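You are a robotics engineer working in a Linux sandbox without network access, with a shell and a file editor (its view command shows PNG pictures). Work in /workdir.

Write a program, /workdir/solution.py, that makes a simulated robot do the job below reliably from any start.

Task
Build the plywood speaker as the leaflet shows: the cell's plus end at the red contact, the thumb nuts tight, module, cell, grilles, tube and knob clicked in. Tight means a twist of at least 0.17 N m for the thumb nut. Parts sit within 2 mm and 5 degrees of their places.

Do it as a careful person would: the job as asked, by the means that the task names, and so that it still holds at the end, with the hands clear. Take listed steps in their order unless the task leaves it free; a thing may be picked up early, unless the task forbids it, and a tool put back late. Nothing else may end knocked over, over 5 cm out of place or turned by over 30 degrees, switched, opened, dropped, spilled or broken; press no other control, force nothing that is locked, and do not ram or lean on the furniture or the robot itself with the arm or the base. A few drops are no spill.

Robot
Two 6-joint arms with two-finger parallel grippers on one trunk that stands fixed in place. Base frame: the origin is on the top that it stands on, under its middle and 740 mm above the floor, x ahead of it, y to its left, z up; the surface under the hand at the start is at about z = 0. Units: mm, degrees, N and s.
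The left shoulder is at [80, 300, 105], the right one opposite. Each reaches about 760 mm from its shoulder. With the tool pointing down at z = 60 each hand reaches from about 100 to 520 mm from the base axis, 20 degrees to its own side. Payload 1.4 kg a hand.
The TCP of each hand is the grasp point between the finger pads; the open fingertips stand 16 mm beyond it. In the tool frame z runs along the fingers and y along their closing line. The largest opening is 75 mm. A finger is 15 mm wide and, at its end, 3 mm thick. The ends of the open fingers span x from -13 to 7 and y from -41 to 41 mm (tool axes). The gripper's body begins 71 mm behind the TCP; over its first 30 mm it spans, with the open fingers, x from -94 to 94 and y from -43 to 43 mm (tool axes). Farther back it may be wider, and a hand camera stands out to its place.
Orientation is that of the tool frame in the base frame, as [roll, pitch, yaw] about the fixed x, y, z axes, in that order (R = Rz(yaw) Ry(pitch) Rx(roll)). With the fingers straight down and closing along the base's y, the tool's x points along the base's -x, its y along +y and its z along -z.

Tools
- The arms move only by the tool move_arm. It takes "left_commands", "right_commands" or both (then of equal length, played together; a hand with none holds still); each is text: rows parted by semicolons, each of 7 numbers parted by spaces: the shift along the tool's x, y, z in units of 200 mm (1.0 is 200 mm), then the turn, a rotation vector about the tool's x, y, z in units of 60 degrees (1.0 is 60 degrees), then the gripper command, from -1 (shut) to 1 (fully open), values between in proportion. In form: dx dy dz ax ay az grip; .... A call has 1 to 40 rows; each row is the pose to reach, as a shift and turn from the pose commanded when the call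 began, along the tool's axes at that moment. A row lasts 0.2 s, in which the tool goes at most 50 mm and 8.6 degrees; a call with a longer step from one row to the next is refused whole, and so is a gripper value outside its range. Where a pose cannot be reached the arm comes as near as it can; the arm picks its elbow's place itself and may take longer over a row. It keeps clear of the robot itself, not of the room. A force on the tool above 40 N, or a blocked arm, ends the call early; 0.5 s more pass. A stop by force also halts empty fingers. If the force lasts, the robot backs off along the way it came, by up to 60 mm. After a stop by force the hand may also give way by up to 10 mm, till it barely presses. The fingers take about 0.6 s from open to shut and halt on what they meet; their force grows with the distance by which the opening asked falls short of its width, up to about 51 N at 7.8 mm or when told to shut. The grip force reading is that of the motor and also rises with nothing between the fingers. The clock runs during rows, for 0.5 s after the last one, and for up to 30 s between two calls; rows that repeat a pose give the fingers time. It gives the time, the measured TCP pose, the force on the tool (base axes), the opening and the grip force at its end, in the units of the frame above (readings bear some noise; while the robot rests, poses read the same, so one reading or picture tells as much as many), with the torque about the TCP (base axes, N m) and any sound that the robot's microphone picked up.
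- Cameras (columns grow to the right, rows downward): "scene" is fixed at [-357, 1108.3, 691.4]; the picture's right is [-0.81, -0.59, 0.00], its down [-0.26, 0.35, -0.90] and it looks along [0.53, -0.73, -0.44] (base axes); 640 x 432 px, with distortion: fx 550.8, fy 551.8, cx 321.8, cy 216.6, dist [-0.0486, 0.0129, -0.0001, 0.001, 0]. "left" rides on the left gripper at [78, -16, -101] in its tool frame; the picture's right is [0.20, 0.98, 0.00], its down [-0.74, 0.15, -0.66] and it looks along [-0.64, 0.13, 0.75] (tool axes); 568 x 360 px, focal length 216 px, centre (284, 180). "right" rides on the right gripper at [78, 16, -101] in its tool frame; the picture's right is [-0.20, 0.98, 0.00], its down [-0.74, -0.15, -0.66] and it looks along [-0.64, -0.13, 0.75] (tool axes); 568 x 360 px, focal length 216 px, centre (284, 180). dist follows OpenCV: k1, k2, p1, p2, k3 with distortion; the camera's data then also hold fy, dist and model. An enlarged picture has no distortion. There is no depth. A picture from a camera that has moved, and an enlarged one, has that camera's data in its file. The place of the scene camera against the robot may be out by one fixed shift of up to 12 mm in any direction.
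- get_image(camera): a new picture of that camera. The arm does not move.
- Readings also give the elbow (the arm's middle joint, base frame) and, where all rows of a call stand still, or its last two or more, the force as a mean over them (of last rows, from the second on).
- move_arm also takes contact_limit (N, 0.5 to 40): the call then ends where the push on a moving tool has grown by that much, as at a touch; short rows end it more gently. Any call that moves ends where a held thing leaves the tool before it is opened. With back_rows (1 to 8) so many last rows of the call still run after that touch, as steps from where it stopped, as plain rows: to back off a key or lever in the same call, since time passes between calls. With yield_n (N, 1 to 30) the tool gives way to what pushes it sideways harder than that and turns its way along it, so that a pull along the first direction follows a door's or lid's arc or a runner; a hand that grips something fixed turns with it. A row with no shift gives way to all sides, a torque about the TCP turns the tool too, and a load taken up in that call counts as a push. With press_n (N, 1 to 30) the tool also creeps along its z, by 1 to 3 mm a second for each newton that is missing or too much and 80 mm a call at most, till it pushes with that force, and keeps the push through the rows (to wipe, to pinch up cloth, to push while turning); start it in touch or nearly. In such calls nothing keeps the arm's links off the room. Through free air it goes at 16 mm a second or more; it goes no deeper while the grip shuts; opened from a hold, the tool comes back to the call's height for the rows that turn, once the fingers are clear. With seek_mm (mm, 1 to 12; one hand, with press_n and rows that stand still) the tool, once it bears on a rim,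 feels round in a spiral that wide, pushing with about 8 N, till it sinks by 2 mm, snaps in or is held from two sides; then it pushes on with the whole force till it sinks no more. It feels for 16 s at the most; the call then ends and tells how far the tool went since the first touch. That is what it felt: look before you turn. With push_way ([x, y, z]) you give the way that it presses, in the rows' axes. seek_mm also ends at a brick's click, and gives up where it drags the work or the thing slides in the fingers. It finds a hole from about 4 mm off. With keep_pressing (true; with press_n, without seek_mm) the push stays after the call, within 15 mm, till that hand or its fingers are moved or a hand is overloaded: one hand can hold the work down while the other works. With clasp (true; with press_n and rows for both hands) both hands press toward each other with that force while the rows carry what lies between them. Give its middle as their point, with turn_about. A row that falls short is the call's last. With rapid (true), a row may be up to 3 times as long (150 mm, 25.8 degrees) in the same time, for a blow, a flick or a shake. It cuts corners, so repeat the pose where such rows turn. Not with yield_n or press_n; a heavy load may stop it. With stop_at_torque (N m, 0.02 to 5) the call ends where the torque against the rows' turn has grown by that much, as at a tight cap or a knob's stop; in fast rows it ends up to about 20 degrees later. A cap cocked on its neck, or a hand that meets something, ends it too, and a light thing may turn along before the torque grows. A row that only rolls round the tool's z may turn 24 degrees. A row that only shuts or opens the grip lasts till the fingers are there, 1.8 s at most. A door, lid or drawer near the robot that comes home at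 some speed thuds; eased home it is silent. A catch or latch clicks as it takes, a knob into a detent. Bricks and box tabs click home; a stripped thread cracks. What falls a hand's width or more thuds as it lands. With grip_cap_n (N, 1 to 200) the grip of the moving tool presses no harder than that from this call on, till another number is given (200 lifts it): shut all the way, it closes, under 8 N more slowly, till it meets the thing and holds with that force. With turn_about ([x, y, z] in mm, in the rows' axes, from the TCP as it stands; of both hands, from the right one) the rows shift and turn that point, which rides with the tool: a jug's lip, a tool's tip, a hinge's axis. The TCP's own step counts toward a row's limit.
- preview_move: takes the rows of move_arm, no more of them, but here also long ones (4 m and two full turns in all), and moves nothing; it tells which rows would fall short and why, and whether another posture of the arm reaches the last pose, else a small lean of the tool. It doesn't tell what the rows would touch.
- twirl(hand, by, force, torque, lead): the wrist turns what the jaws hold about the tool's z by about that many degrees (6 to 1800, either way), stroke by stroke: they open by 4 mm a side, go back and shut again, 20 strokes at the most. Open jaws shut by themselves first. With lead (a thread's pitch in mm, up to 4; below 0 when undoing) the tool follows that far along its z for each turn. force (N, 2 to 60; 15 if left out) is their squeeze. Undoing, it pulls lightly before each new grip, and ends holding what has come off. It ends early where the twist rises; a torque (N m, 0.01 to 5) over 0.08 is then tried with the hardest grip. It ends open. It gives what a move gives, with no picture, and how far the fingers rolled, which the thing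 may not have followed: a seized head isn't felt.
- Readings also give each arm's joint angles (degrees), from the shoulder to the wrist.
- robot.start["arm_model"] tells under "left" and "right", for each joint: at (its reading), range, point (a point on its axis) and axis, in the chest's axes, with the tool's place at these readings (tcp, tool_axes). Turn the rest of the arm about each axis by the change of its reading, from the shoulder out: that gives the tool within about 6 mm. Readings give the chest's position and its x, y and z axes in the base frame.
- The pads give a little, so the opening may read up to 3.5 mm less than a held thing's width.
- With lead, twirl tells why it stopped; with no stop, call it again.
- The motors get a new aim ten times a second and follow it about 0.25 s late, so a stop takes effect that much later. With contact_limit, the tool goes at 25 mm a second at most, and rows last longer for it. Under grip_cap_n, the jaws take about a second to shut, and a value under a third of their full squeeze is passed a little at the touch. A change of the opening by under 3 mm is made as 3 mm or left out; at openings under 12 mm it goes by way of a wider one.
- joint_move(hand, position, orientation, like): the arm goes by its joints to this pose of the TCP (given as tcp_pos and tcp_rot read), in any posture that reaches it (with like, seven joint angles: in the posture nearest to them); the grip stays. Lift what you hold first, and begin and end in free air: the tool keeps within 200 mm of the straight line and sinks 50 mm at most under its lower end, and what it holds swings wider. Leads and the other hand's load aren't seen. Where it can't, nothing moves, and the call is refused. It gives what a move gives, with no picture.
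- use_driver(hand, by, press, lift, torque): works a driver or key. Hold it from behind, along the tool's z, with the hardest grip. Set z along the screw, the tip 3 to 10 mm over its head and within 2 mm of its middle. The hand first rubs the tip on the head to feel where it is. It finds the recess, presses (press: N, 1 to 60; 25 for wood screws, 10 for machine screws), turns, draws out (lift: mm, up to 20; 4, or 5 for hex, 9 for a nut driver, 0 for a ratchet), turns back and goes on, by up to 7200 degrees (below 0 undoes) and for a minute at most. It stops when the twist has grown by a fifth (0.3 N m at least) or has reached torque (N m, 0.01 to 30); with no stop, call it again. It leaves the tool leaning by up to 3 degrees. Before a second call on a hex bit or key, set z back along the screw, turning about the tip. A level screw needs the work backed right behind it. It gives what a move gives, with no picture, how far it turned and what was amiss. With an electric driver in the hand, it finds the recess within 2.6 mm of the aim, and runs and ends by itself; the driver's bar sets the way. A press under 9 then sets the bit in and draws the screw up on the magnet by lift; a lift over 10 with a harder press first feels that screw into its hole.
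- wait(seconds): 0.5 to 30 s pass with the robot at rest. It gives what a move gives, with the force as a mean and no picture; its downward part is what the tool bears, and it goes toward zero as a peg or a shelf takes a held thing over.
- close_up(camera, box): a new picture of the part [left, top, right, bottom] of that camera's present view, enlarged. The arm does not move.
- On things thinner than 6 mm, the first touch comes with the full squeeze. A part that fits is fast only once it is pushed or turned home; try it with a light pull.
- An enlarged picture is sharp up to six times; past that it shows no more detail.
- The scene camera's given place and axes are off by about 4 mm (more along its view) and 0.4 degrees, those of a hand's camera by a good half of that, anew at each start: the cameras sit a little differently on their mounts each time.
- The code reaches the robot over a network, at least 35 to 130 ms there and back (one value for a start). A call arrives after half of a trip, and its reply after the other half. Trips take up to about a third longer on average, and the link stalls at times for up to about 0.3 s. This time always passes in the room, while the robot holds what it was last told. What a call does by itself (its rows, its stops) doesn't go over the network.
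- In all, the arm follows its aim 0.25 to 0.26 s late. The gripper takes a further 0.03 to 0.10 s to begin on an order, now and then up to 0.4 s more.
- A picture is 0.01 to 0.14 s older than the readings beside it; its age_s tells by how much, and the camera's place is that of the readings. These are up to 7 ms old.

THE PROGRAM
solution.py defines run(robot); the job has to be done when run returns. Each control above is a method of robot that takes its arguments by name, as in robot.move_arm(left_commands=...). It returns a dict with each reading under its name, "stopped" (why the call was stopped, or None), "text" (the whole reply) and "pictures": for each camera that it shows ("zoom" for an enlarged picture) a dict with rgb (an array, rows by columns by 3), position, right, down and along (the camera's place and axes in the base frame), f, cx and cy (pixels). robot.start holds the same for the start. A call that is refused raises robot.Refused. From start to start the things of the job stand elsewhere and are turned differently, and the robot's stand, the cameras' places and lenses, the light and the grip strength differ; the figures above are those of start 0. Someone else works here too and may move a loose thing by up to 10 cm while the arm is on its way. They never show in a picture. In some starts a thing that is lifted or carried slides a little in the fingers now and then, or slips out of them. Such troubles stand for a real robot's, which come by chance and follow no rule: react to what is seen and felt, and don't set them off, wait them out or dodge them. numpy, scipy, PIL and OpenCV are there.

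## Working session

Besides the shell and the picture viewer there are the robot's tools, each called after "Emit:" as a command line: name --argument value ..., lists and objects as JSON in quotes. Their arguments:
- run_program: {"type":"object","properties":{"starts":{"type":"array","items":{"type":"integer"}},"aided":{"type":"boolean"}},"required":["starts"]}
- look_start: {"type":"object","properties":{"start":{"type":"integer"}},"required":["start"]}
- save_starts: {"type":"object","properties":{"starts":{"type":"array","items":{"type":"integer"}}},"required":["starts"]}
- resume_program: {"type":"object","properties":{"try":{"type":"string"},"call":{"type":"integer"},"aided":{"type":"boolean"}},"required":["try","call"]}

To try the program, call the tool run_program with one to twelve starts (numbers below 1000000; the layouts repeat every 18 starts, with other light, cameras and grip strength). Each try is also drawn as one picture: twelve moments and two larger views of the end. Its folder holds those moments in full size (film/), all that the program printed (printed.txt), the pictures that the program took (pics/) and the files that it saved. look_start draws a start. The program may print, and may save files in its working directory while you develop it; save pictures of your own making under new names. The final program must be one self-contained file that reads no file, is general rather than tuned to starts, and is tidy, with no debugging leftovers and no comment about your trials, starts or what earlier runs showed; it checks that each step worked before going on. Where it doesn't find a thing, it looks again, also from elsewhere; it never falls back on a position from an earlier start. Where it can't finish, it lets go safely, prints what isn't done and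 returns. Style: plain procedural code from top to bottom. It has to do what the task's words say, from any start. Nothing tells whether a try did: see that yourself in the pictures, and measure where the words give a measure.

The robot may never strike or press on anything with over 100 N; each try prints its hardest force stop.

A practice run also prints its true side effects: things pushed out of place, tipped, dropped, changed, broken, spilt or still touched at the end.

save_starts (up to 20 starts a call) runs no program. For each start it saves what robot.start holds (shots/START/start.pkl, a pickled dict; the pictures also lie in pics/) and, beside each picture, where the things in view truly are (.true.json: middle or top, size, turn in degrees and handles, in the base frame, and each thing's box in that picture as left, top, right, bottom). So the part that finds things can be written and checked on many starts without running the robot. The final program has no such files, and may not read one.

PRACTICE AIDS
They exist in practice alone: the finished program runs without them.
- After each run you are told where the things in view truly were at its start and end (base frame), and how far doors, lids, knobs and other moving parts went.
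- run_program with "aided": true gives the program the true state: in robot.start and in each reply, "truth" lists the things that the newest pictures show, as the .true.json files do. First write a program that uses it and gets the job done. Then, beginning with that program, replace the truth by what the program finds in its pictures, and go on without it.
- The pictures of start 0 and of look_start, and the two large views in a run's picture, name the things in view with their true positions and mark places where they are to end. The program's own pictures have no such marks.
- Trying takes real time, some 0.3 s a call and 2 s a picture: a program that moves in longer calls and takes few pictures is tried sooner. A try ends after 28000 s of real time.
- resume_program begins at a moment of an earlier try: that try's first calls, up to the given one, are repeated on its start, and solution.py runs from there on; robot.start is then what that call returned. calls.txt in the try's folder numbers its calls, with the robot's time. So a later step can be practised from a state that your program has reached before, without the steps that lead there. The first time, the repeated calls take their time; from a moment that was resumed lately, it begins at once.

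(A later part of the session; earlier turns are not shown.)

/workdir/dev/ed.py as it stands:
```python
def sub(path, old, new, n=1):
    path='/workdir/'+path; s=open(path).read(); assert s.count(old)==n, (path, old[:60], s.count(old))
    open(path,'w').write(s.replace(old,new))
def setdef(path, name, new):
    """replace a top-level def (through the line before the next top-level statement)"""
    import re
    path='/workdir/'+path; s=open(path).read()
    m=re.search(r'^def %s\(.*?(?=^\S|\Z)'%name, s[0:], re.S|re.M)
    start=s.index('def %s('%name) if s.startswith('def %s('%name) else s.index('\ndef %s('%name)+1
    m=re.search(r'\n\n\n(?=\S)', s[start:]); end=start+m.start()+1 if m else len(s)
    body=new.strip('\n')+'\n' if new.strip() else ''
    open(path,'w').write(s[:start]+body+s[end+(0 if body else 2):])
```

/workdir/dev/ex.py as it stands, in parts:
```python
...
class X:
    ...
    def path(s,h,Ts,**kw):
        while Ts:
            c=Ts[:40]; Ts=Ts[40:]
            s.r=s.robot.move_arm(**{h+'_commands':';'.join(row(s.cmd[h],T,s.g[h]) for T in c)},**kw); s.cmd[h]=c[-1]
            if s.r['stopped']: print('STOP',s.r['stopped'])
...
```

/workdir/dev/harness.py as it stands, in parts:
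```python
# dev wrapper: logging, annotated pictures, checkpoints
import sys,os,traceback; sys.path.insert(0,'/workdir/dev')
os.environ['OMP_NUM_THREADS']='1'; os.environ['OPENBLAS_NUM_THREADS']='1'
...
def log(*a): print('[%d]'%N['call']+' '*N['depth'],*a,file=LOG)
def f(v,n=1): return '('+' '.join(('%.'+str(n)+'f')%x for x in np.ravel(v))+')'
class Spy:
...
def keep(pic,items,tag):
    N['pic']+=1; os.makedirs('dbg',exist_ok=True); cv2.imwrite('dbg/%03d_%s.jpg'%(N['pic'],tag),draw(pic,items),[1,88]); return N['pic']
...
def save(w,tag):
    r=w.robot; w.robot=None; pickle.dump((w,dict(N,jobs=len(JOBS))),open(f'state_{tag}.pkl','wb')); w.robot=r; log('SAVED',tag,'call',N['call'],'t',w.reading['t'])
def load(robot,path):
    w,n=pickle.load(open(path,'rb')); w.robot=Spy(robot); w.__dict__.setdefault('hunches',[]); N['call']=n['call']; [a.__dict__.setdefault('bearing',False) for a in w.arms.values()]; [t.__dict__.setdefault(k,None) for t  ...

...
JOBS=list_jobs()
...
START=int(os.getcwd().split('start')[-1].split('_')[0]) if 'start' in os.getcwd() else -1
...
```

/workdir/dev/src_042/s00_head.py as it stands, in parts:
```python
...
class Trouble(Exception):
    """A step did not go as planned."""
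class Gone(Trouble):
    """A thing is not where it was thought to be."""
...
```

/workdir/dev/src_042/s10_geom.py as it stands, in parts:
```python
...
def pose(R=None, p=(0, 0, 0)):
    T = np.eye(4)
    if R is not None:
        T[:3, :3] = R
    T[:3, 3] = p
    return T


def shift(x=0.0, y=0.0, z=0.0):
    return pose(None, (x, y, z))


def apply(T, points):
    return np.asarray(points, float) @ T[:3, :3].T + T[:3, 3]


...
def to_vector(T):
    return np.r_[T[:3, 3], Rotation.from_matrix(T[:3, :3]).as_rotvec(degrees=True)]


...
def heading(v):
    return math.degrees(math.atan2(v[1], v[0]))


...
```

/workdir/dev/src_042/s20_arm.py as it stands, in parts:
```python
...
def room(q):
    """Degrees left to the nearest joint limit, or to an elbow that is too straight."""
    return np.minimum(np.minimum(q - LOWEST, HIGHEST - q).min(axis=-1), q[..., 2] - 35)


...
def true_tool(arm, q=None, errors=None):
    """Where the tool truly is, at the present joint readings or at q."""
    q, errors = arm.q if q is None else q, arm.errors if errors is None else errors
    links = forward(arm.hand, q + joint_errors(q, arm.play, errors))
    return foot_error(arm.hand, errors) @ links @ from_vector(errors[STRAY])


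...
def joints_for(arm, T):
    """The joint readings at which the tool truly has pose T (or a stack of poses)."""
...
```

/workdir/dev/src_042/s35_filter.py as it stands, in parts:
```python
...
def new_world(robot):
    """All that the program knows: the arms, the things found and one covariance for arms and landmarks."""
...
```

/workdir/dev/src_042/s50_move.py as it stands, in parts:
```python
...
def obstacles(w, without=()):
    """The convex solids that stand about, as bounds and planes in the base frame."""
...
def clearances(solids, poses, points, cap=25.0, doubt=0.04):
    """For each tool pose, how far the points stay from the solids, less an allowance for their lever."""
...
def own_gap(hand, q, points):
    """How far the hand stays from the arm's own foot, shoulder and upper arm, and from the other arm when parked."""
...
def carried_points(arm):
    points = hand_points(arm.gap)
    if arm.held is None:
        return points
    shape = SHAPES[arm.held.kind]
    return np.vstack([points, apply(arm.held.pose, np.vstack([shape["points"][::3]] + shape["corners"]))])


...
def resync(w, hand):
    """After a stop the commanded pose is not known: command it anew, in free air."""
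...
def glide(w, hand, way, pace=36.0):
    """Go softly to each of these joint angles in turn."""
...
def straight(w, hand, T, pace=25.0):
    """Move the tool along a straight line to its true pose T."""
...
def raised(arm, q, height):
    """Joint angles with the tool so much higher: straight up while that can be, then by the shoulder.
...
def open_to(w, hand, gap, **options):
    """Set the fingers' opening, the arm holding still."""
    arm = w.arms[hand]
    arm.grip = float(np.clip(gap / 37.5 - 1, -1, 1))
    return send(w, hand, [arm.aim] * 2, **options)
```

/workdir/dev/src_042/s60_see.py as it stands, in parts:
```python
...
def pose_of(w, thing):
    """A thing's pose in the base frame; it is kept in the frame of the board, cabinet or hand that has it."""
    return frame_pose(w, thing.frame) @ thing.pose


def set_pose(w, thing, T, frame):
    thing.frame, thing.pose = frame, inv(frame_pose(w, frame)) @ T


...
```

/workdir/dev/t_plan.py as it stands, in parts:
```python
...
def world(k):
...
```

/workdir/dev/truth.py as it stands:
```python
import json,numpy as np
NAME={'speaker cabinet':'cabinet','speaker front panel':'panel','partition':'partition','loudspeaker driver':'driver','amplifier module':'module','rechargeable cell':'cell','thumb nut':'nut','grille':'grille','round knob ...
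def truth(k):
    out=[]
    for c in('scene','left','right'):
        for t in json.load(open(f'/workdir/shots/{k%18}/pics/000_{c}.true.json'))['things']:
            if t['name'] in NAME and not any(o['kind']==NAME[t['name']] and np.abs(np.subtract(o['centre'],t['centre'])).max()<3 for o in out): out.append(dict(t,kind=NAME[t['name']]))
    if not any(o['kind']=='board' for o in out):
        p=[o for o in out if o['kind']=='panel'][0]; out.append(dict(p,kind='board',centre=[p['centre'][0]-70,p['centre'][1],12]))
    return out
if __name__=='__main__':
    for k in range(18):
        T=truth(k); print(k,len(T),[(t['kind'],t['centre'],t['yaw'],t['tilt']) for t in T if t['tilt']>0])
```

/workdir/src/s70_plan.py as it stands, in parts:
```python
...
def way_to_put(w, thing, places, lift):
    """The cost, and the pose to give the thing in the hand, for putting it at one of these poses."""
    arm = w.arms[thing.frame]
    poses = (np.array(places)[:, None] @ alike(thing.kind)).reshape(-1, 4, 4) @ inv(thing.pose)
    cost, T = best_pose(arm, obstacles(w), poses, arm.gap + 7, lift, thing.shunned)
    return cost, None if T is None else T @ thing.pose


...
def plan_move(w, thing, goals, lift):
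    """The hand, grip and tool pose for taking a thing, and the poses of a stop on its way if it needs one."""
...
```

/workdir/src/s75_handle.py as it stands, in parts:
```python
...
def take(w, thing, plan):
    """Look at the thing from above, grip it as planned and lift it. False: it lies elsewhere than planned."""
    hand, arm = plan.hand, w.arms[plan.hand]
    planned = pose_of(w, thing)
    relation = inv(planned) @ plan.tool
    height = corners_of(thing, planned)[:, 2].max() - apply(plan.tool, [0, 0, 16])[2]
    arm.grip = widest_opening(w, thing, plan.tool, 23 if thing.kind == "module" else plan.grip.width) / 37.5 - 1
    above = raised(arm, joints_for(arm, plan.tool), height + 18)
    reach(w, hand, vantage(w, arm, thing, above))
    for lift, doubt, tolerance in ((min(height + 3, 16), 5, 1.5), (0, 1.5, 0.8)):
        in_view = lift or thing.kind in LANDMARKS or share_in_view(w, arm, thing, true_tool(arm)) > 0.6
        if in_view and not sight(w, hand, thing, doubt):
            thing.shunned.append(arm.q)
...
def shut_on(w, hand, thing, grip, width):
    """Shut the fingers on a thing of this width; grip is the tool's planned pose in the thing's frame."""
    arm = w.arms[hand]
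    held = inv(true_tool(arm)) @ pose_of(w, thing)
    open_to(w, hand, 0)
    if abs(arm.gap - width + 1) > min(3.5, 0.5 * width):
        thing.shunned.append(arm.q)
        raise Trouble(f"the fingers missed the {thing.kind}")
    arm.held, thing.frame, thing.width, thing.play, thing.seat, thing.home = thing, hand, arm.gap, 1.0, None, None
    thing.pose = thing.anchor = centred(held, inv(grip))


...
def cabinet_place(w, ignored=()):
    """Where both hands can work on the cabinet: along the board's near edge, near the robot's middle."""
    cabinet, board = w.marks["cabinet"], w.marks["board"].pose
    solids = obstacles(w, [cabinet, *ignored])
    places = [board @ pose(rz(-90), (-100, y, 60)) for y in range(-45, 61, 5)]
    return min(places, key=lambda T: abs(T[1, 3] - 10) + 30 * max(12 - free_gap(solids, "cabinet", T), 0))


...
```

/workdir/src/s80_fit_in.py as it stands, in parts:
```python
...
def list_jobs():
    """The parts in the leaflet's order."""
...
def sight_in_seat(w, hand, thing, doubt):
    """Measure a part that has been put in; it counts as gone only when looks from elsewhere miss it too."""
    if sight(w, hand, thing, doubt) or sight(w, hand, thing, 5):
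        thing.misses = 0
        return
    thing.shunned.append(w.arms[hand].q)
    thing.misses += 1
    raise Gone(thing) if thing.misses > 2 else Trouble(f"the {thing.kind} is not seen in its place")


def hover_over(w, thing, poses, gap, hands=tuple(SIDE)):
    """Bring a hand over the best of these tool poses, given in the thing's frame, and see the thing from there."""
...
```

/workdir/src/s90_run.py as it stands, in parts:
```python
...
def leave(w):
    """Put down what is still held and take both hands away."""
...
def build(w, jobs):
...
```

```bash
cd /workdir && grep -n "misses" src/s*.py | grep -v "s50_move"; python3 - <<'EOF'
import sys; sys.path.insert(0,'/workdir/dev')
from ed import *
sub('src/s75_handle.py','''    planned = pose_of(w, thing)
    relation =''','''    thing.misses += 1
    if thing.misses > 4 and thing.kind not in LANDMARKS:
        raise Gone(thing)
    planned = pose_of(w, thing)
    relation =''')
sub('src/s75_handle.py','''    arm.held, thing.frame, thing.width, thing.play, thing.seat, thing.home = thing, hand, arm.gap, 1.0, None, None
''','''    arm.held, thing.frame, thing.width, thing.play = thing, hand, arm.gap, 1.0
    thing.seat, thing.home, thing.misses = None, None, 0
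''')
EOF
cat > dev/drop.py <<'EOF'
# practice hook: lets each part fall once early in its carry, to exercise the recovery
import harness, lib
from harness import *
class Skip(BaseException): pass
def drop_all(robot,kinds,jobs,state=None,cap=420):
    N['mute']=1; rng=np.random.default_rng(START); _take=lib.take; done=set(); jobs=list(jobs); keep=[]
    for j in list_jobs():
        if j.kind in jobs: jobs.remove(j.kind); keep.append(j)
    lib.screw_down=lambda w,t:None
    def take(w,thing,plan):
        r=_take(w,thing,plan)
        if r and thing.kind in kinds and w.task and id(w.task) not in done:
            done.add(id(w.task)); h=plan.hand; arm=w.arms[h]; T=true_tool(arm)
            way=w.marks['cabinet'].pose[:2,3]-T[:2,3]; d=rng.uniform(0,1)
            U=pose(rz(rng.uniform(-20,20)*d)@rx(rng.uniform(-5,5))@ry(rng.uniform(-5,5))@T[:3,:3],T[:3,3]+[*(way/norm(way)*d*d*45),5+20*d])
            try: straight(w,h,U)
            except Trouble: pass
            log('DROP',thing.kind,f(pose_of(w,thing)[:3,3])); open_to(w,h,arm.gap+8); open_to(w,h,0); save(w,'drop_'+thing.kind)
            raise Trouble('dropped')
        return r
    lib.take=take; _call=lib.call
    def call(w,c,**k):
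        if N['call']>N.get('limit',1e9): N['limit']=1e9; raise Skip()
        return _call(w,c,**k)
    lib.call=call; _inst=lib.install
    def install(w,t):
        if not hasattr(t,'began'): N['limit']=N['call']+cap
        _inst(w,t); N['limit']=1e9
    lib.install=install
    w=load(robot,state) if state else new_world(Spy(robot)); JOBS[:]=keep; failed=[]
    while JOBS:
        try: lib.build(w,JOBS)
        except Skip: leave(w)
        if JOBS:
            k=JOBS.pop(0).kind; log('PRINT FAILED',k); failed.append(k); gone={'module':['knob'],'panel':list(KINDS),'driver':['grille']}.get(k,[])
            JOBS[:]=[j for j in JOBS if j.kind not in gone]
    log('END t=%.0f wall %.0f'%(w.reading['t'],time.time()-T0)); save(w,'end'); print('failed:',failed)
EOF
cat > solution.py <<'EOF'
import sys; sys.path.insert(0,'/workdir/dev')
from drop import *
K=('cell','module','panel','nut','nut','driver','driver','grille','tube','knob')
def run(robot): drop_all(robot,K,K)
EOF
```

```text
src/s60_see.py:4:    return SimpleNamespace(kind=kind, frame=frame, pose=T, merit=0.0, done=False, shunned=[], misses=0, seat=None, home=None)
src/s80_fit_in.py:186:        thing.misses = 0
src/s80_fit_in.py:189:    thing.misses += 1
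src/s80_fit_in.py:190:    raise Gone(thing) if thing.misses > 2 else Trouble(f"the {thing.kind} is not seen in its place")
```

Emit:
run_program --starts '[78,79,80,82,84,85]'

```text
start 78: the program ran to its end; ended at 1715 s after 1151 calls; force stops 0; side effects: none; picture: runs/047_start78/film.png
truly, at the start (base frame, mm): speaker cabinet middle [223.0, -81.0, 49.0], turned -67.0 degrees; speaker front panel middle [410.0, -77.0, 24.0], turned -90.0 degrees; partition middle [340.0, 123.0, 34.0], turned -90.0 degrees; loudspeaker driver middle [448.0, 123.0, 28.0], turned -90.0 degrees; partition middle [340.0, 183.0, 34.0], turned -90.0 degrees; loudspeaker driver middle [533.0, 280.0, 20.0], turned 115.0 degrees; amplifier module middle [230.0, 128.0, 39.0], turned -90.0 degrees; rechargeable cell middle [227.0, 230.0, 20.0], turned -177.0 degrees; thumb nut middle [225.0, -277.0, 19.0], turned -90.0 degrees; thumb nut middle [307.0, -286.0, 19.0], turned 178.0 degrees; thumb nut middle [200.0, -324.0, 19.0], turned -30.0 degrees; thumb nut middle [265.0, -365.0, 19.0], turned -57.0 degrees; grille middle [440.0, -282.0, 16.0], turned -90.0 degrees; grille middle [444.0, -399.0, 16.0], turned 56.0 degrees; bass tube middle [350.0, -282.0, 26.0], turned -90.0 degrees; round knob middle [346.0, -392.0, 19.0], turned -113.0 degrees
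truly, at the end (base frame, mm): speaker cabinet middle [239.0, -42.0, 49.0], turned -90.0 degrees; speaker front panel middle [238.0, -42.0, 74.0], turned -90.0 degrees; partition middle [340.0, 123.0, 34.0], turned -90.0 degrees; loudspeaker driver middle [238.0, -126.0, 65.0], turned 102.0 degrees; partition middle [340.0, 183.0, 34.0], turned -90.0 degrees; loudspeaker driver middle [238.0, 42.0, 65.0], turned 111.0 degrees; amplifier module middle [215.0, -42.0, 69.0], turned -90.0 degrees; rechargeable cell middle [261.0, -42.0, 37.0], turned -91.0 degrees; thumb nut middle [199.0, 81.0, 88.0], turned -44.0 degrees; thumb nut middle [279.0, 81.0, 88.0], turned -147.0 degrees; thumb nut middle [200.0, -324.0, 19.0], turned -30.0 degrees; thumb nut middle [265.0, -365.0, 19.0], turned -57.0 degrees; grille middle [237.0, -126.0, 81.0], turned -54.0 degrees; grille middle [444.0, -399.0, 16.0], turned 56.0 degrees; bass tube middle [260.0, -42.0, 69.0], turned 37.0 degrees; round knob middle [215.0, -42.0, 86.0], turned -51.0 degrees
failed: []

start 79: the program ran to its end; ended at 1333 s after 1013 calls; force stops 0; side effects: none; picture: runs/047_start79/film.png
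truly, at the start (base frame, mm): speaker cabinet middle [223.0, -5.0, 49.0], turned 100.0 degrees; speaker front panel middle [410.0, -27.0, 24.0], turned -90.0 degrees; partition middle [340.0, 173.0, 34.0], turned -90.0 degrees; loudspeaker driver middle [448.0, 173.0, 28.0], turned -90.0 degrees; partition middle [340.0, 233.0, 34.0], turned -90.0 degrees; loudspeaker driver middle [421.0, 291.0, 28.0], turned 51.0 degrees; amplifier module middle [230.0, 178.0, 39.0], turned -90.0 degrees; rechargeable cell middle [192.0, 262.0, 20.0], turned -64.0 degrees; thumb nut middle [216.0, -218.0, 19.0], turned -56.0 degrees; thumb nut middle [296.0, -213.0, 19.0], turned -60.0 degrees; thumb nut middle [212.0, -344.0, 19.0], turned 84.0 degrees; thumb nut middle [248.0, -298.0, 19.0], turned -40.0 degrees; grille middle [440.0, -232.0, 16.0], turned -90.0 degrees; grille middle [507.0, -333.0, 14.0], turned -144.0 degrees; bass tube middle [350.0, -232.0, 26.0], turned -90.0 degrees; round knob middle [350.0, -302.0, 19.0], turned -90.0 degrees
truly, at the end (base frame, mm): speaker cabinet middle [239.0, 9.0, 49.0], turned -90.0 degrees; speaker front panel middle [239.0, 9.0, 74.0], turned -90.0 degrees; partition middle [340.0, 173.0, 34.0], turned -90.0 degrees; loudspeaker driver middle [239.0, -74.0, 65.0], turned 158.0 degrees; loudspeaker driver middle [239.0, 92.0, 65.0], turned 69.0 degrees; rechargeable cell middle [261.0, 9.0, 36.0], turned -91.0 degrees; thumb nut middle [200.0, 132.0, 88.0], turned -56.0 degrees; thumb nut middle [280.0, 132.0, 88.0], turned -141.0 degrees; thumb nut middle [212.0, -344.0, 19.0], turned 84.0 degrees; thumb nut middle [248.0, -298.0, 19.0], turned -40.0 degrees; grille middle [239.0, -75.0, 81.0], turned -42.0 degrees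; grille middle [508.0, -333.0, 14.0], turned -145.0 degrees; bass tube middle [261.0, 9.0, 69.0], turned -142.0 degrees; round knob middle [215.0, 9.0, 86.0], turned -52.0 degrees; teal t-shirt middle [294.0, 487.0, 36.0], its own corners (two of the hem, then the upper outer ends) [[239.0, 442.0, 1.0], [276.0, 558.0, 1.0], [217.0, 487.0, 4.0], [318.0, 407.0, 1.0]], the middle of its top edge [253.0, 407.0, 22.0], 14% lying open; folded grey t-shirt middle [364.0, -591.0, 29.0], turned -89.0 degrees
failed: []

start 80: the program ran to its end; ended at 1119 s after 845 calls; force stops 1, the hardest at 40 N; side effects: sp box is still touched; picture: runs/047_start80/film.png
truly, at the start (base frame, mm): speaker cabinet middle [241.0, 41.0, 49.0], turned 89.0 degrees; speaker front panel middle [360.0, 23.0, 24.0], turned -90.0 degrees; partition middle [290.0, 223.0, 34.0], turned -90.0 degrees; loudspeaker driver middle [398.0, 223.0, 28.0], turned -90.0 degrees; partition middle [290.0, 283.0, 34.0], turned -90.0 degrees; loudspeaker driver middle [398.0, 308.0, 28.0], turned -90.0 degrees; amplifier module middle [180.0, 228.0, 39.0], turned -90.0 degrees; rechargeable cell middle [188.0, 280.0, 20.0], turned 9.0 degrees; thumb nut middle [164.0, -138.0, 19.0], turned -113.0 degrees; thumb nut middle [257.0, -179.0, 19.0], turned 111.0 degrees; thumb nut middle [175.0, -232.0, 19.0], turned -90.0 degrees; thumb nut middle [230.0, -232.0, 19.0], turned -90.0 degrees; grille middle [427.0, -193.0, 16.0], turned 173.0 degrees; grille middle [453.0, -285.0, 15.0], turned -89.0 degrees; bass tube middle [300.0, -182.0, 26.0], turned -90.0 degrees; round knob middle [294.0, -277.0, 19.0], turned -19.0 degrees
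truly, at the end (base frame, mm): speaker cabinet middle [81.0, 138.0, 60.0], turned -165.0 degrees; speaker front panel middle [444.0, 28.0, 15.0], turned 89.0 degrees; partition middle [290.0, 223.0, 34.0], turned -90.0 degrees; loudspeaker driver middle [398.0, 223.0, 28.0], turned -90.0 degrees; partition middle [290.0, 283.0, 34.0], turned -90.0 degrees; loudspeaker driver middle [398.0, 308.0, 28.0], turned -90.0 degrees; amplifier module middle [151.0, 240.0, 35.0], turned -102.0 degrees; rechargeable cell middle [189.0, 280.0, 20.0], turned 9.0 degrees; thumb nut middle [164.0, -138.0, 19.0], turned -113.0 degrees; thumb nut middle [257.0, -179.0, 19.0], turned 111.0 degrees; thumb nut middle [175.0, -232.0, 19.0], turned -90.0 degrees; thumb nut middle [230.0, -232.0, 19.0], turned -90.0 degrees; grille middle [427.0, -193.0, 16.0], turned 173.0 degrees; grille middle [458.0, -285.0, 14.0], turned -89.0 degrees; bass tube middle [300.0, -182.0, 26.0], turned -90.0 degrees; round knob middle [294.0, -277.0, 19.0], turned -19.0 degrees
failed: ['cell', 'module', 'panel']

start 82: the program ran to its end; ended at 1174 s after 871 calls; force stops 0; side effects: none; picture: runs/047_start82/film.png
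truly, at the start (base frame, mm): speaker cabinet middle [233.0, 53.0, 49.0], turned -86.0 degrees; speaker front panel middle [360.0, 23.0, 24.0], turned -90.0 degrees; loudspeaker driver middle [398.0, 223.0, 28.0], turned -90.0 degrees; partition middle [290.0, 283.0, 34.0], turned -90.0 degrees; loudspeaker driver middle [301.0, 342.0, 28.0], turned 108.0 degrees; amplifier module middle [180.0, 228.0, 39.0], turned -90.0 degrees; rechargeable cell middle [140.0, 335.0, 20.0], turned 66.0 degrees; thumb nut middle [205.0, -138.0, 19.0], turned 166.0 degrees; thumb nut middle [230.0, -177.0, 19.0], turned -90.0 degrees; thumb nut middle [166.0, -282.0, 19.0], turned -139.0 degrees; thumb nut middle [255.0, -271.0, 19.0], turned -21.0 degrees; grille middle [418.0, -180.0, 16.0], turned -145.0 degrees; grille middle [431.0, -305.0, 16.0], turned -140.0 degrees; bass tube middle [300.0, -182.0, 26.0], turned -90.0 degrees; round knob middle [300.0, -252.0, 19.0], turned -90.0 degrees; folded grey t-shirt middle [314.0, -541.0, 29.0], turned -89.0 degrees
truly, at the end (base frame, mm): speaker cabinet middle [189.0, 34.0, 49.0], turned -90.0 degrees; speaker front panel middle [190.0, 34.0, 74.0], turned -90.0 degrees; partition middle [290.0, 223.0, 34.0], turned -90.0 degrees; loudspeaker driver middle [189.0, -50.0, 65.0], turned -28.0 degrees; partition middle [290.0, 283.0, 34.0], turned -90.0 degrees; loudspeaker driver middle [190.0, 117.0, 65.0], turned -174.0 degrees; amplifier module middle [165.0, 34.0, 69.0], turned -90.0 degrees; rechargeable cell middle [211.0, 34.0, 36.0], turned -91.0 degrees; thumb nut middle [149.0, 157.0, 88.0], turned -36.0 degrees; thumb nut middle [229.0, 157.0, 88.0], turned 18.0 degrees; thumb nut middle [166.0, -282.0, 19.0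], turned -139.0 degrees; thumb nut middle [255.0, -271.0, 19.0], turned -21.0 degrees; grille middle [190.0, -50.0, 81.0], turned -23.0 degrees; grille middle [431.0, -305.0, 16.0], turned -140.0 degrees; bass tube middle [212.0, 34.0, 69.0], turned -155.0 degrees; round knob middle [165.0, 34.0, 86.0], turned -141.0 degrees
failed: []

start 84: the program ran to its end; ended at 1332 s after 945 calls; force stops 0; side effects: none; picture: runs/047_start84/film.png
truly, at the start (base frame, mm): speaker cabinet middle [198.0, 36.0, 44.0], turned -129.0 degrees; speaker front panel middle [410.0, 23.0, 24.0], turned -90.0 degrees; partition middle [340.0, 223.0, 34.0], turned -90.0 degrees; loudspeaker driver middle [448.0, 223.0, 28.0], turned -90.0 degrees; partition middle [340.0, 283.0, 34.0], turned -90.0 degrees; loudspeaker driver middle [540.0, 371.0, 20.0], turned 71.0 degrees; amplifier module middle [230.0, 228.0, 39.0], turned -90.0 degrees; rechargeable cell middle [231.0, 357.0, 20.0], turned 0.0 degrees; thumb nut middle [198.0, -167.0, 19.0], turned -20.0 degrees; thumb nut middle [316.0, -141.0, 19.0], turned 105.0 degrees; thumb nut middle [191.0, -217.0, 19.0], turned -16.0 degrees; thumb nut middle [280.0, -232.0, 19.0], turned -90.0 degrees; grille middle [440.0, -182.0, 16.0], turned -90.0 degrees; grille middle [467.0, -270.0, 16.0], turned -3.0 degrees; bass tube middle [350.0, -182.0, 26.0], turned -90.0 degrees; round knob middle [350.0, -252.0, 19.0], turned -90.0 degrees
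truly, at the end (base frame, mm): speaker cabinet middle [242.0, 17.0, 49.0], turned -90.0 degrees; speaker front panel middle [241.0, 17.0, 74.0], turned -90.0 degrees; partition middle [340.0, 223.0, 34.0], turned -90.0 degrees; loudspeaker driver middle [242.0, -67.0, 65.0], turned -125.0 degrees; partition middle [340.0, 283.0, 34.0], turned -90.0 degrees; loudspeaker driver middle [241.0, 102.0, 65.0], turned -119.0 degrees; amplifier module middle [218.0, 17.0, 69.0], turned -89.0 degrees; rechargeable cell middle [264.0, 17.0, 37.0], turned -91.0 degrees; thumb nut middle [282.0, 140.0, 88.0], turned 121.0 degrees; thumb nut middle [202.0, 140.0, 88.0], turned 65.0 degrees; thumb nut middle [191.0, -217.0, 19.0], turned -16.0 degrees; thumb nut middle [280.0, -232.0, 19.0], turned -90.0 degrees; grille middle [241.0, -67.0, 81.0], turned -64.0 degrees; grille middle [402.0, -260.0, 16.0], turned -6.0 degrees; bass tube middle [263.0, 17.0, 69.0], turned 65.0 degrees; round knob middle [218.0, 17.0, 86.0], turned -63.0 degrees
failed: []

start 85: the program ran to its end; ended at 1163 s after 887 calls; force stops 0; side effects: none; picture: runs/047_start85/film.png
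truly, at the start (base frame, mm): speaker cabinet middle [210.0, 23.0, 49.0], turned -90.0 degrees; speaker front panel middle [360.0, 23.0, 24.0], turned -90.0 degrees; partition middle [290.0, 223.0, 34.0], turned -90.0 degrees; loudspeaker driver middle [398.0, 223.0, 28.0], turned -90.0 degrees; partition middle [290.0, 283.0, 34.0], turned -90.0 degrees; loudspeaker driver middle [427.0, 399.0, 17.0], turned -160.0 degrees; amplifier module middle [180.0, 228.0, 39.0], turned -90.0 degrees; rechargeable cell middle [180.0, 318.0, 22.0], turned -90.0 degrees; thumb nut middle [170.0, -143.0, 19.0], turned -120.0 degrees; thumb nut middle [230.0, -177.0, 19.0], turned -90.0 degrees; thumb nut middle [207.0, -239.0, 19.0], turned -86.0 degrees; thumb nut middle [261.0, -271.0, 19.0], turned -33.0 degrees; grille middle [383.0, -195.0, 16.0], turned 90.0 degrees; grille middle [375.0, -304.0, 16.0], turned -162.0 degrees; bass tube middle [300.0, -182.0, 26.0], turned -90.0 degrees; round knob middle [300.0, -252.0, 19.0], turned -90.0 degrees
truly, at the end (base frame, mm): speaker cabinet middle [190.0, 30.0, 49.0], turned -89.0 degrees; speaker front panel middle [190.0, 31.0, 74.0], turned -89.0 degrees; partition middle [290.0, 223.0, 34.0], turned -90.0 degrees; loudspeaker driver middle [191.0, -53.0, 65.0], turned -16.0 degrees; partition middle [290.0, 283.0, 34.0], turned -90.0 degrees; loudspeaker driver middle [189.0, 114.0, 65.0], turned 149.0 degrees; rechargeable cell middle [212.0, 30.0, 36.0], turned -90.0 degrees; thumb nut middle [148.0, 153.0, 88.0], turned 149.0 degrees; thumb nut middle [228.0, 154.0, 84.0], turned -67.0 degrees; thumb nut middle [207.0, -239.0, 19.0], turned -86.0 degrees; thumb nut middle [261.0, -271.0, 19.0], turned -33.0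 degrees; grille middle [191.0, -53.0, 81.0], turned 131.0 degrees; grille middle [375.0, -304.0, 16.0], turned -162.0 degrees; bass tube middle [212.0, 31.0, 69.0], turned 157.0 degrees; round knob middle [166.0, 30.0, 86.0], turned -147.0 degrees; teal t-shirt middle [244.0, 537.0, 36.0], its own corners (two of the hem, then the upper outer ends) [[189.0, 492.0, 1.0], [226.0, 608.0, 1.0], [167.0, 537.0, 4.0], [268.0, 457.0, 1.0]], the middle of its top edge [203.0, 457.0, 22.0], 14% lying open
failed: []
```

```bash
cd /workdir; grep -E "PRINT|FOUND|PLAN|DROP|=====|^\[[0-9]+\] (cabinet|panel|board) |!" runs/047_start80/log.txt | cut -c1-130 | head -40; for s in 78 79 82 84 85; do echo == $s; grep -E "PRINT" runs/047_start$s/log.txt | grep -v dropped | cut -c1-100; done
```

```text
[54] board (284.5 27.1 11.0) yaw 0.5 tilt 0.0 merit 0.0
[54] panel (354.2 27.5 27.0) yaw -89.5 tilt 0.1 merit 0.0
[54] cabinet (234.8 44.5 71.8) yaw 89.4 tilt 0.5 merit 0.0
[63] FOUND nut (171.3 -229.2 26.0) tilt 0 merit 0.80
[63] PLAN cabinet (235 45 72) left cost 13.5 lean 0 stop (134 66 71) t=79
[88] PLAN cabinet (134 69 66) right cost 3.0 lean 2 stop None t=129
[100]     ! move_arm stopped in row 31 (right hand): the force on the tool passed its limit at 40 N (the readings are from after t
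[100] PRINT trouble: stopped in row 31 (right hand): the force on the tool passed its limit at 40 N (the readings are from after t
[125] FOUND cabinet (92.1 128.9 84.0) -159.9
[125] PLAN cabinet (92 129 84) right cost 6.5 lean 18 stop None t=185
[127] PRINT trouble: the cabinet is not where it was
[133] FOUND cabinet (88.9 128.0 83.5) -160.1
[133] PLAN cabinet (89 128 84) right cost 12.6 lean 20 stop None t=200
[135] PRINT trouble: the cabinet is not where it was
[141] FOUND cabinet (88.0 128.8 82.2) -160.7
[141] PLAN cabinet (88 129 82) right cost 12.7 lean 20 stop None t=214
[143] PRINT trouble: the cabinet is not where it was
[149] FOUND cabinet (87.0 129.7 80.2) -160.6
[149] PLAN cabinet (87 130 80) right cost 17.8 lean 18 stop (133 106 71) t=227
[151] PRINT trouble: the cabinet is not where it was
[157] FOUND cabinet (85.8 129.7 80.0) -160.8
[157] PLAN cabinet (86 130 80) right cost 18.8 lean 21 stop None t=242
[159] PRINT trouble: the cabinet is not where it was
[165] FOUND cabinet (84.0 129.2 79.9) -161.4
[165] PLAN cabinet (84 129 80) right cost 13.1 lean 23 stop None t=256
[167] PRINT trouble: the cabinet is not where it was
[173] FOUND cabinet (77.0 126.6 80.7) -162.4
[173] PLAN cabinet (77 127 81) right cost 13.3 lean 25 stop None t=271
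[175] PRINT trouble: the cabinet is not where it was
[213] FOUND cabinet (73.8 141.9 82.1) -165.9
[213] PLAN cabinet (74 142 82) right cost 15.6 lean 21 stop (133 107 71) t=349
[217] PRINT trouble: the cabinet is not where it was
[237] FOUND cabinet (83.1 144.8 52.7) -166.9
[237] PLAN cabinet (83 145 53) left cost 17.5 lean 9 stop (133 107 71) t=396
[239] PRINT trouble: the cabinet is not where it was
[239] PRINT Stopped: too many troubles. Not done: cell, module, panel, nut, nut, driver, driver, grille, knob, tube
[242] PRINT FAILED cell
[242] ===== module t=414 wall 1155
[242] PLAN module (172 232 21) left cost 20.3 lean 0 stop None t=414
[245] PRINT trouble: the module is not where it was
== 78
[86] PRINT trouble: the fingers do not get to the cell
[485] PRINT trouble: the nut is not where it was
[679] PRINT trouble: the driver is not where it was
[712] PRINT trouble: the driver is not where it was
[747] PRINT trouble: the driver is not where it was
[821] PRINT trouble: the driver is not where it was
== 79
[369] PRINT trouble: the nut is not where it was
[403] PRINT trouble: the fingers do not get to the nut
== 82
[86] PRINT trouble: the fingers do not get to the cell
== 84
[108] PRINT trouble: the fingers missed the cell
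[124] PRINT trouble: the fingers do not get to the cell
[138] PRINT trouble: the fingers missed the cell
[562] PRINT trouble: the fingers missed the driver
[578] PRINT trouble: the fingers do not get to the driver
[650] PRINT trouble: stopped in row 21 (right hand): the held thing left the tool; the commanded pos
[879] PRINT trouble: the fingers do not get to the tube
== 85
```

```bash
cd /workdir && sed -n '/^\[63\] PLAN/,/^\[100\] PRINT/p' runs/047_start80/log.txt | grep -v "fit#.*\(board\|panel\)" | cut -c1-150; echo; sed -n '/PLAN cabinet/,/===== module/p' runs/046_start80/log.txt | grep -E "PLAN|travel|held" | cut -c1-150; n=$(sed -n '/^\[88\] PLAN/,/^\[100\] PRINT/p' runs/047_start80/log.txt | grep -oE "fit#[0-9]+ cabinet" | grep -oE "[0-9]+" | tr '\n' ' '); echo $n; grep -E "^ ?(99|100|101)\b" runs/047_start80/calls.txt | cut -c1-200
```

```text
[63] PLAN cabinet (235 45 72) left cost 13.5 lean 0 stop (134 66 71) t=79
[64] travel left (283.4 43.4 115.5) q (52 23 79 78 86 -39) miss (-0.1 0.6 -0.1 0.0 0.1 -0.3)
[65] fit#13 cabinet z1.0 e0.86 c0.96 n359 s2.3 d (0.5 -0.7 -2.2) (-0.1 0.2 -0.2)
[67] settle True tol 1.5 (-0.3 0.0 -0.6) (-0.1 -0.3 -0.3)
[68] fit#16 cabinet z1.0 e0.87 c0.95 n303 s1.6 d (0.7 -0.4 -1.0) (-0.3 0.1 0.0)
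[72] settle True tol 0.8 (-0.1 -0.2 0.4) (-0.0 -0.2 -0.2)
[73] open_to 0 gap 5.8 force 52
[75]  fit#19 cabinet z1.2 e0.87 c0.95 n240 s1.1 d (-0.0 -0.7 0.3) (-0.3 0.1 0.2)
[75] held (-0.5 -49.0 2.0) z (0.005 0.001 -1.000) gap 5.8
[76] travel left (159.1 111.4 89.0) q (56 -3 116 67 86 26) miss (0.1 0.3 0.4 -0.0 0.7 0.1)
[78]  fit#21 cabinet z1.2 e0.87 c0.91 n240 s0.9 d (-0.0 -0.2 0.3) (-0.1 -0.3 0.2)
[78] held (-0.6 -49.1 2.1) z (0.005 -0.001 -1.000) gap 5.8
[83] settle True tol 2.0 (1.0 0.5 -1.0) (0.3 -0.1 -0.0)
[84] dip 5 (158.5 110.4 70.2) (-2.1 2.8 0.9)
[86] open_to 25 gap 25.0 force 0
[88] fit#22 cabinet z1.0 e0.86 c0.95 n355 s3.1 d (-1.7 1.1 -1.8) (-2.8 -3.3 -0.3)
[88] PLAN cabinet (134 69 66) right cost 3.0 lean 2 stop None t=129
[89] travel left (237.1 368.5 161.9) q (-19 -7 103 83 87 -10) miss (0.0 -0.5 0.1 0.4 0.0 0.1)
[90] travel right (153.5 108.2 120.0) q (70 31 65 84 90 99) miss (0.2 -1.0 1.4 -0.3 -0.7 -0.1)
[91] fit#24 cabinet z1.0 e0.87 c0.97 n359 s1.9 d (0.1 2.6 -0.6) (-0.5 -0.0 -0.3)
[93] settle True tol 1.5 (0.3 0.4 -0.2) (0.1 -0.5 -0.0)
[94] fit#27 cabinet z1.0 e0.90 c0.98 n351 s1.3 d (-0.9 0.6 0.1) (-0.1 0.1 0.1)
[96] settle True tol 0.8 (0.4 0.4 -0.4) (0.3 -0.4 -0.1)
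[97] open_to 0 gap 5.8 force 51
[99]  fit#30 cabinet z1.2 e0.87 c0.97 n254 s0.8 d (-0.3 0.2 0.3) (-0.2 -0.1 -0.2)
[99] held (0.5 -48.9 1.3) z (0.000 0.002 -1.000) gap 5.8
[100]     ! move_arm stopped in row 31 (right hand): the force on the tool passed its limit at 40 N (the readings are from after the stop); the comman
[100] PRINT trouble: stopped in row 31 (right hand): the force on the tool passed its limit at 40 N (the readings are from after the stop); the comman

[61] PLAN cabinet (236 46 72) left cost 13.7 lean 1 stop (156 27 71) t=79
[62] travel left (285.7 43.9 114.7) q (52 23 78 78 87 -38) miss (-0.2 0.8 -0.3 -0.1 0.3 0.1)
[73] held (-0.0 -49.1 2.5) z (0.003 -0.002 -1.000) gap 5.8
[74] travel left (192.7 62.4 85.1) q (58 11 102 67 86 13) miss (-0.0 1.1 0.5 -0.7 0.6 0.2)
[76] held (-0.1 -49.2 2.5) z (0.005 -0.004 -1.000) gap 5.8
[83] PLAN cabinet (155 29 67) right cost 4.2 lean 3 stop None t=122
[84] travel left (239.1 369.4 161.3) q (-19 -7 103 83 87 -10) miss (-0.1 -0.1 -0.1 0.3 0.1 -0.2)
[85] travel right (189.6 64.3 120.5) q (64 21 80 78 91 108) miss (-0.1 -0.2 0.3 -0.5 0.1 -0.4)
[93] held (0.9 -48.9 0.8) z (0.004 0.001 -1.000) gap 5.8
[94] travel right (134.0 38.3 84.6) q (77 27 80 74 87 -14) miss (0.0 0.7 0.3 -0.4 -1.1 0.1)
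[96] held (1.0 -48.8 0.5) z (0.007 -0.000 -1.000) gap 5.8
24 27 30
99 147.4 s close_up
100 154.6 s move_arm
101 155.5 s move_arm
```

```bash
cd /workdir && python3 - <<'EOF'
import cv2,glob,numpy as np
fs=sorted(glob.glob('runs/047_start80/film/*'))
print([f.split('/')[-1] for f in fs])
ims=[cv2.resize(cv2.imread(f),(480,324),interpolation=cv2.INTER_AREA) for f in fs[:3]]
cv2.imwrite('v/a.png',np.hstack(ims))
EOF
```

```text
['00_0s.png', '01_36s.png', '02_99s.png', '03_140s.png', '04_185s.png', '05_271s.png', '06_341s.png', '07_486s.png', '08_601s.png', '09_829s.png', '10_969s.png', '11_1119s.png']
```

View /workdir/v/a.png

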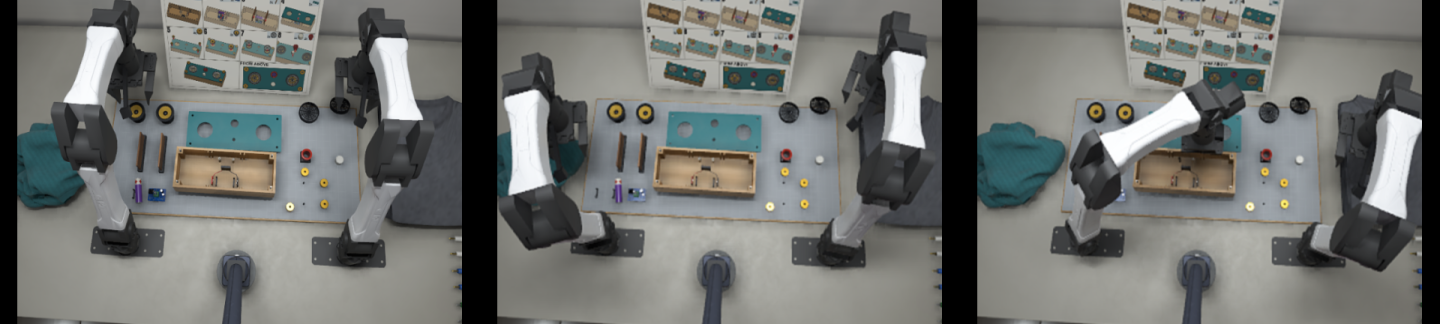

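```bash
cd /workdir && export OMP_NUM_THREADS=1 && python3 - <<'EOF'
import sys; sys.path.insert(0,'/workdir/dev')
from ed import *
setdef('src/s50_move.py','travel','''def way_to(w, hand, goal):
    """How much room the best way to these joint angles lacks, and its corners.

    It leads up and over whatever stands between; where that is not enough it also swings out from the robot."""
    arm, solids = w.arms[hand], obstacles(w)
    points, levels = carried_points(arm), [true_tool(arm, q)[2, 3] for q in (arm.q, goal)]
    choices = []
    for out in (0, 40, 80, 120):
        for level in np.arange(min(levels), max(levels) + 150, 14):
            a, b = (raised(arm, q, level - z) if level > z + 3 else q for q, z in zip((arm.q, goal), levels))
            corners = [a] + [joints_for(arm, shift(x=out) @ true_tool(arm, q)) for q in (a, b) if out] + [b]
            way = np.vstack([np.linspace(p, q, int(np.abs(q - p).max() / 2.5) + 3) for p, q in zip(corners, corners[1:])])
            if out and room(way).min() < 2:
                continue
            gaps = clearances(solids, np.array([true_tool(arm, q) for q in way]), points)
            own = [own_gap(hand, q, points) for q in way]
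            needed = min(16, 2 + 0.25 * norm(true_tool(arm, a)[:2, 3] - true_tool(arm, b)[:2, 3]) + 0.2 * abs(a[5] - b[5]))
            lack = max(needed - gaps.min(), 0) + 0.2 * max(min(own[0], own[-1], 8) - min(own), 0)
            choices.append((lack, [q for q in corners if q is not arm.q and q is not goal] + [goal]))
            if lack == 0:
                break
        best = min(choices, key=lambda choice: choice[0])
        if best[0] < 8:
            break
    return best


def travel(w, hand, goal):
    arm = w.arms[hand]
    if not arm.sure:
        resync(w, hand)
    glide(w, hand, way_to(w, hand, goal)[1], 38 if arm.held is None else 30)
''')
EOF
cat > dev/t_cab.py <<'EOF'
from t_plan import *
def chain(w,tag):
    cab=w.marks['cabinet']; s='%s yaw %.0f (%.0f,%.0f)'%(tag,heading(cab.pose[:3,0]),*cab.pose[:2,3]); B=w.marks['board'].pose
    for _ in range(4):
        goal=cabinet_place(w); off=to_vector(inv(goal)@cab.pose)
        if abs(off[0]) < 20 and -6 < off[1] < 12 and norm(off[3:5]) < 1.5 and abs(off[5]) < 4: break
        try: p=plan_move(w,cab,[goal],15)
        except Trouble as e: s+=' X'; break
        arm=w.arms[p.hand]; arm.gap=6; arm.q=joints_for(arm,p.tool); set_pose(w,cab,cab.pose,p.hand); arm.held=cab; arm.q=raised(arm,arm.q,24)
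        c,T=way_to_put(w,cab,p.stops or [goal],10); t0=time.time(); lack,way=way_to(w,p.hand,raised(arm,joints_for(arm,T@inv(cab.pose)),18))
        s+=' | %s%.0f -> %s yaw %.0f lack %.0f n%d %.1fs'%(p.hand[0],p.cost,apply(inv(B),T[:3,3])[:2].round(),heading(T[:3,0]),lack,len(way),time.time()-t0)
        arm.held=None; cab.frame='base'; cab.pose=T
    print(s,flush=True)
for a in sys.argv[1:]:
    chain(world(int(a)) if a.isdigit() else pickle.load(open(f'/workdir/runs/{a}/state_survey.pkl','rb'))[0],a)
EOF
cd dev && python3 t_cab.py 047_start80 046_start80 047_start79 046_start79 $(seq 0 17)
```

```text
047_start80 yaw 89 (235,45) | l14 -> [-150.   40.] yaw 150 lack 0 n3 0.1s | r3 -> [-100.   10.] yaw -90 lack 12 n3 0.4s
046_start80 yaw 90 (235,46) | l14 -> [-150.   40.] yaw 151 lack 0 n3 0.1s | r3 -> [-100.   10.] yaw -89 lack 12 n3 0.4s
047_start79 yaw 99 (224,-8) | r12 -> [-130.   40.] yaw 134 lack 2 n3 0.1s | r1 -> [-100.   35.] yaw -91 lack 0 n5 0.3s
046_start79 yaw 99 (223,-7) | r12 -> [-130.   40.] yaw 134 lack 3 n3 0.1s | r1 -> [-100.   35.] yaw -91 lack 0 n5 0.3s
0 yaw -90 (260,123) | l1 -> [-100.  -30.] yaw -90 lack 0 n1 0.0s
1 yaw -90 (210,-27) | l0 -> [-100.   35.] yaw -90 lack 0 n3 0.0s
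2 yaw -90 (210,23) | r0 -> [-100.   -5.] yaw -90 lack 0 n1 0.0s
3 yaw -90 (260,-30) | r0 -> [-100.   35.] yaw -90 lack 0 n3 0.0s
4 yaw -122 (209,-40) | r0 -> [-100.   35.] yaw -90 lack 0 n3 0.0s
5 yaw 47 (206,70) | l1 -> [-100.  -10.] yaw -90 lack 3 n3 0.2s
6 yaw -67 (223,-81) | r1 -> [-100.   35.] yaw -90 lack 0 n3 0.0s
7 yaw 100 (223,-5) | l12 -> [-130.   40.] yaw 135 lack 0 n3 0.0s | r1 -> [-100.   35.] yaw -90 lack 0 n5 0.3s
8 yaw 89 (241,41) | l14 -> [-130.    0.] yaw 135 lack 0 n3 0.0s | r3 -> [-100.   10.] yaw -90 lack 0 n5 0.4s
9 yaw -90 (260,73) | l1 -> [-100.  -30.] yaw -90 lack 0 n1 0.0s
10 yaw -86 (233,53) | l0 -> [-100.   10.] yaw -90 lack 0 n3 0.0s
11 yaw -121 (201,-20) | r0 -> [-100.   35.] yaw -90 lack 0 n3 0.0s
12 yaw -129 (198,36) | l2 -> [-100.   -5.] yaw -90 lack 0 n1 0.0s
13 yaw -90 (210,23) | r0 -> [-100.    5.] yaw -90 lack 0 n1 0.0s
14 yaw 56 (226,-13) | l4 -> [-100.   35.] yaw -90 lack 0 n5 0.4s
15 yaw -90 (210,23) | r0 -> [-100.    5.] yaw -90 lack 0 n1 0.0s
16 yaw 131 (203,-45) | r1 -> [-100.   35.] yaw -90 lack 0 n5 0.3s
17 yaw -101 (157,-11) | l1 -> [-100.  -15.] yaw -90 lack 0 n1 0.0s
```

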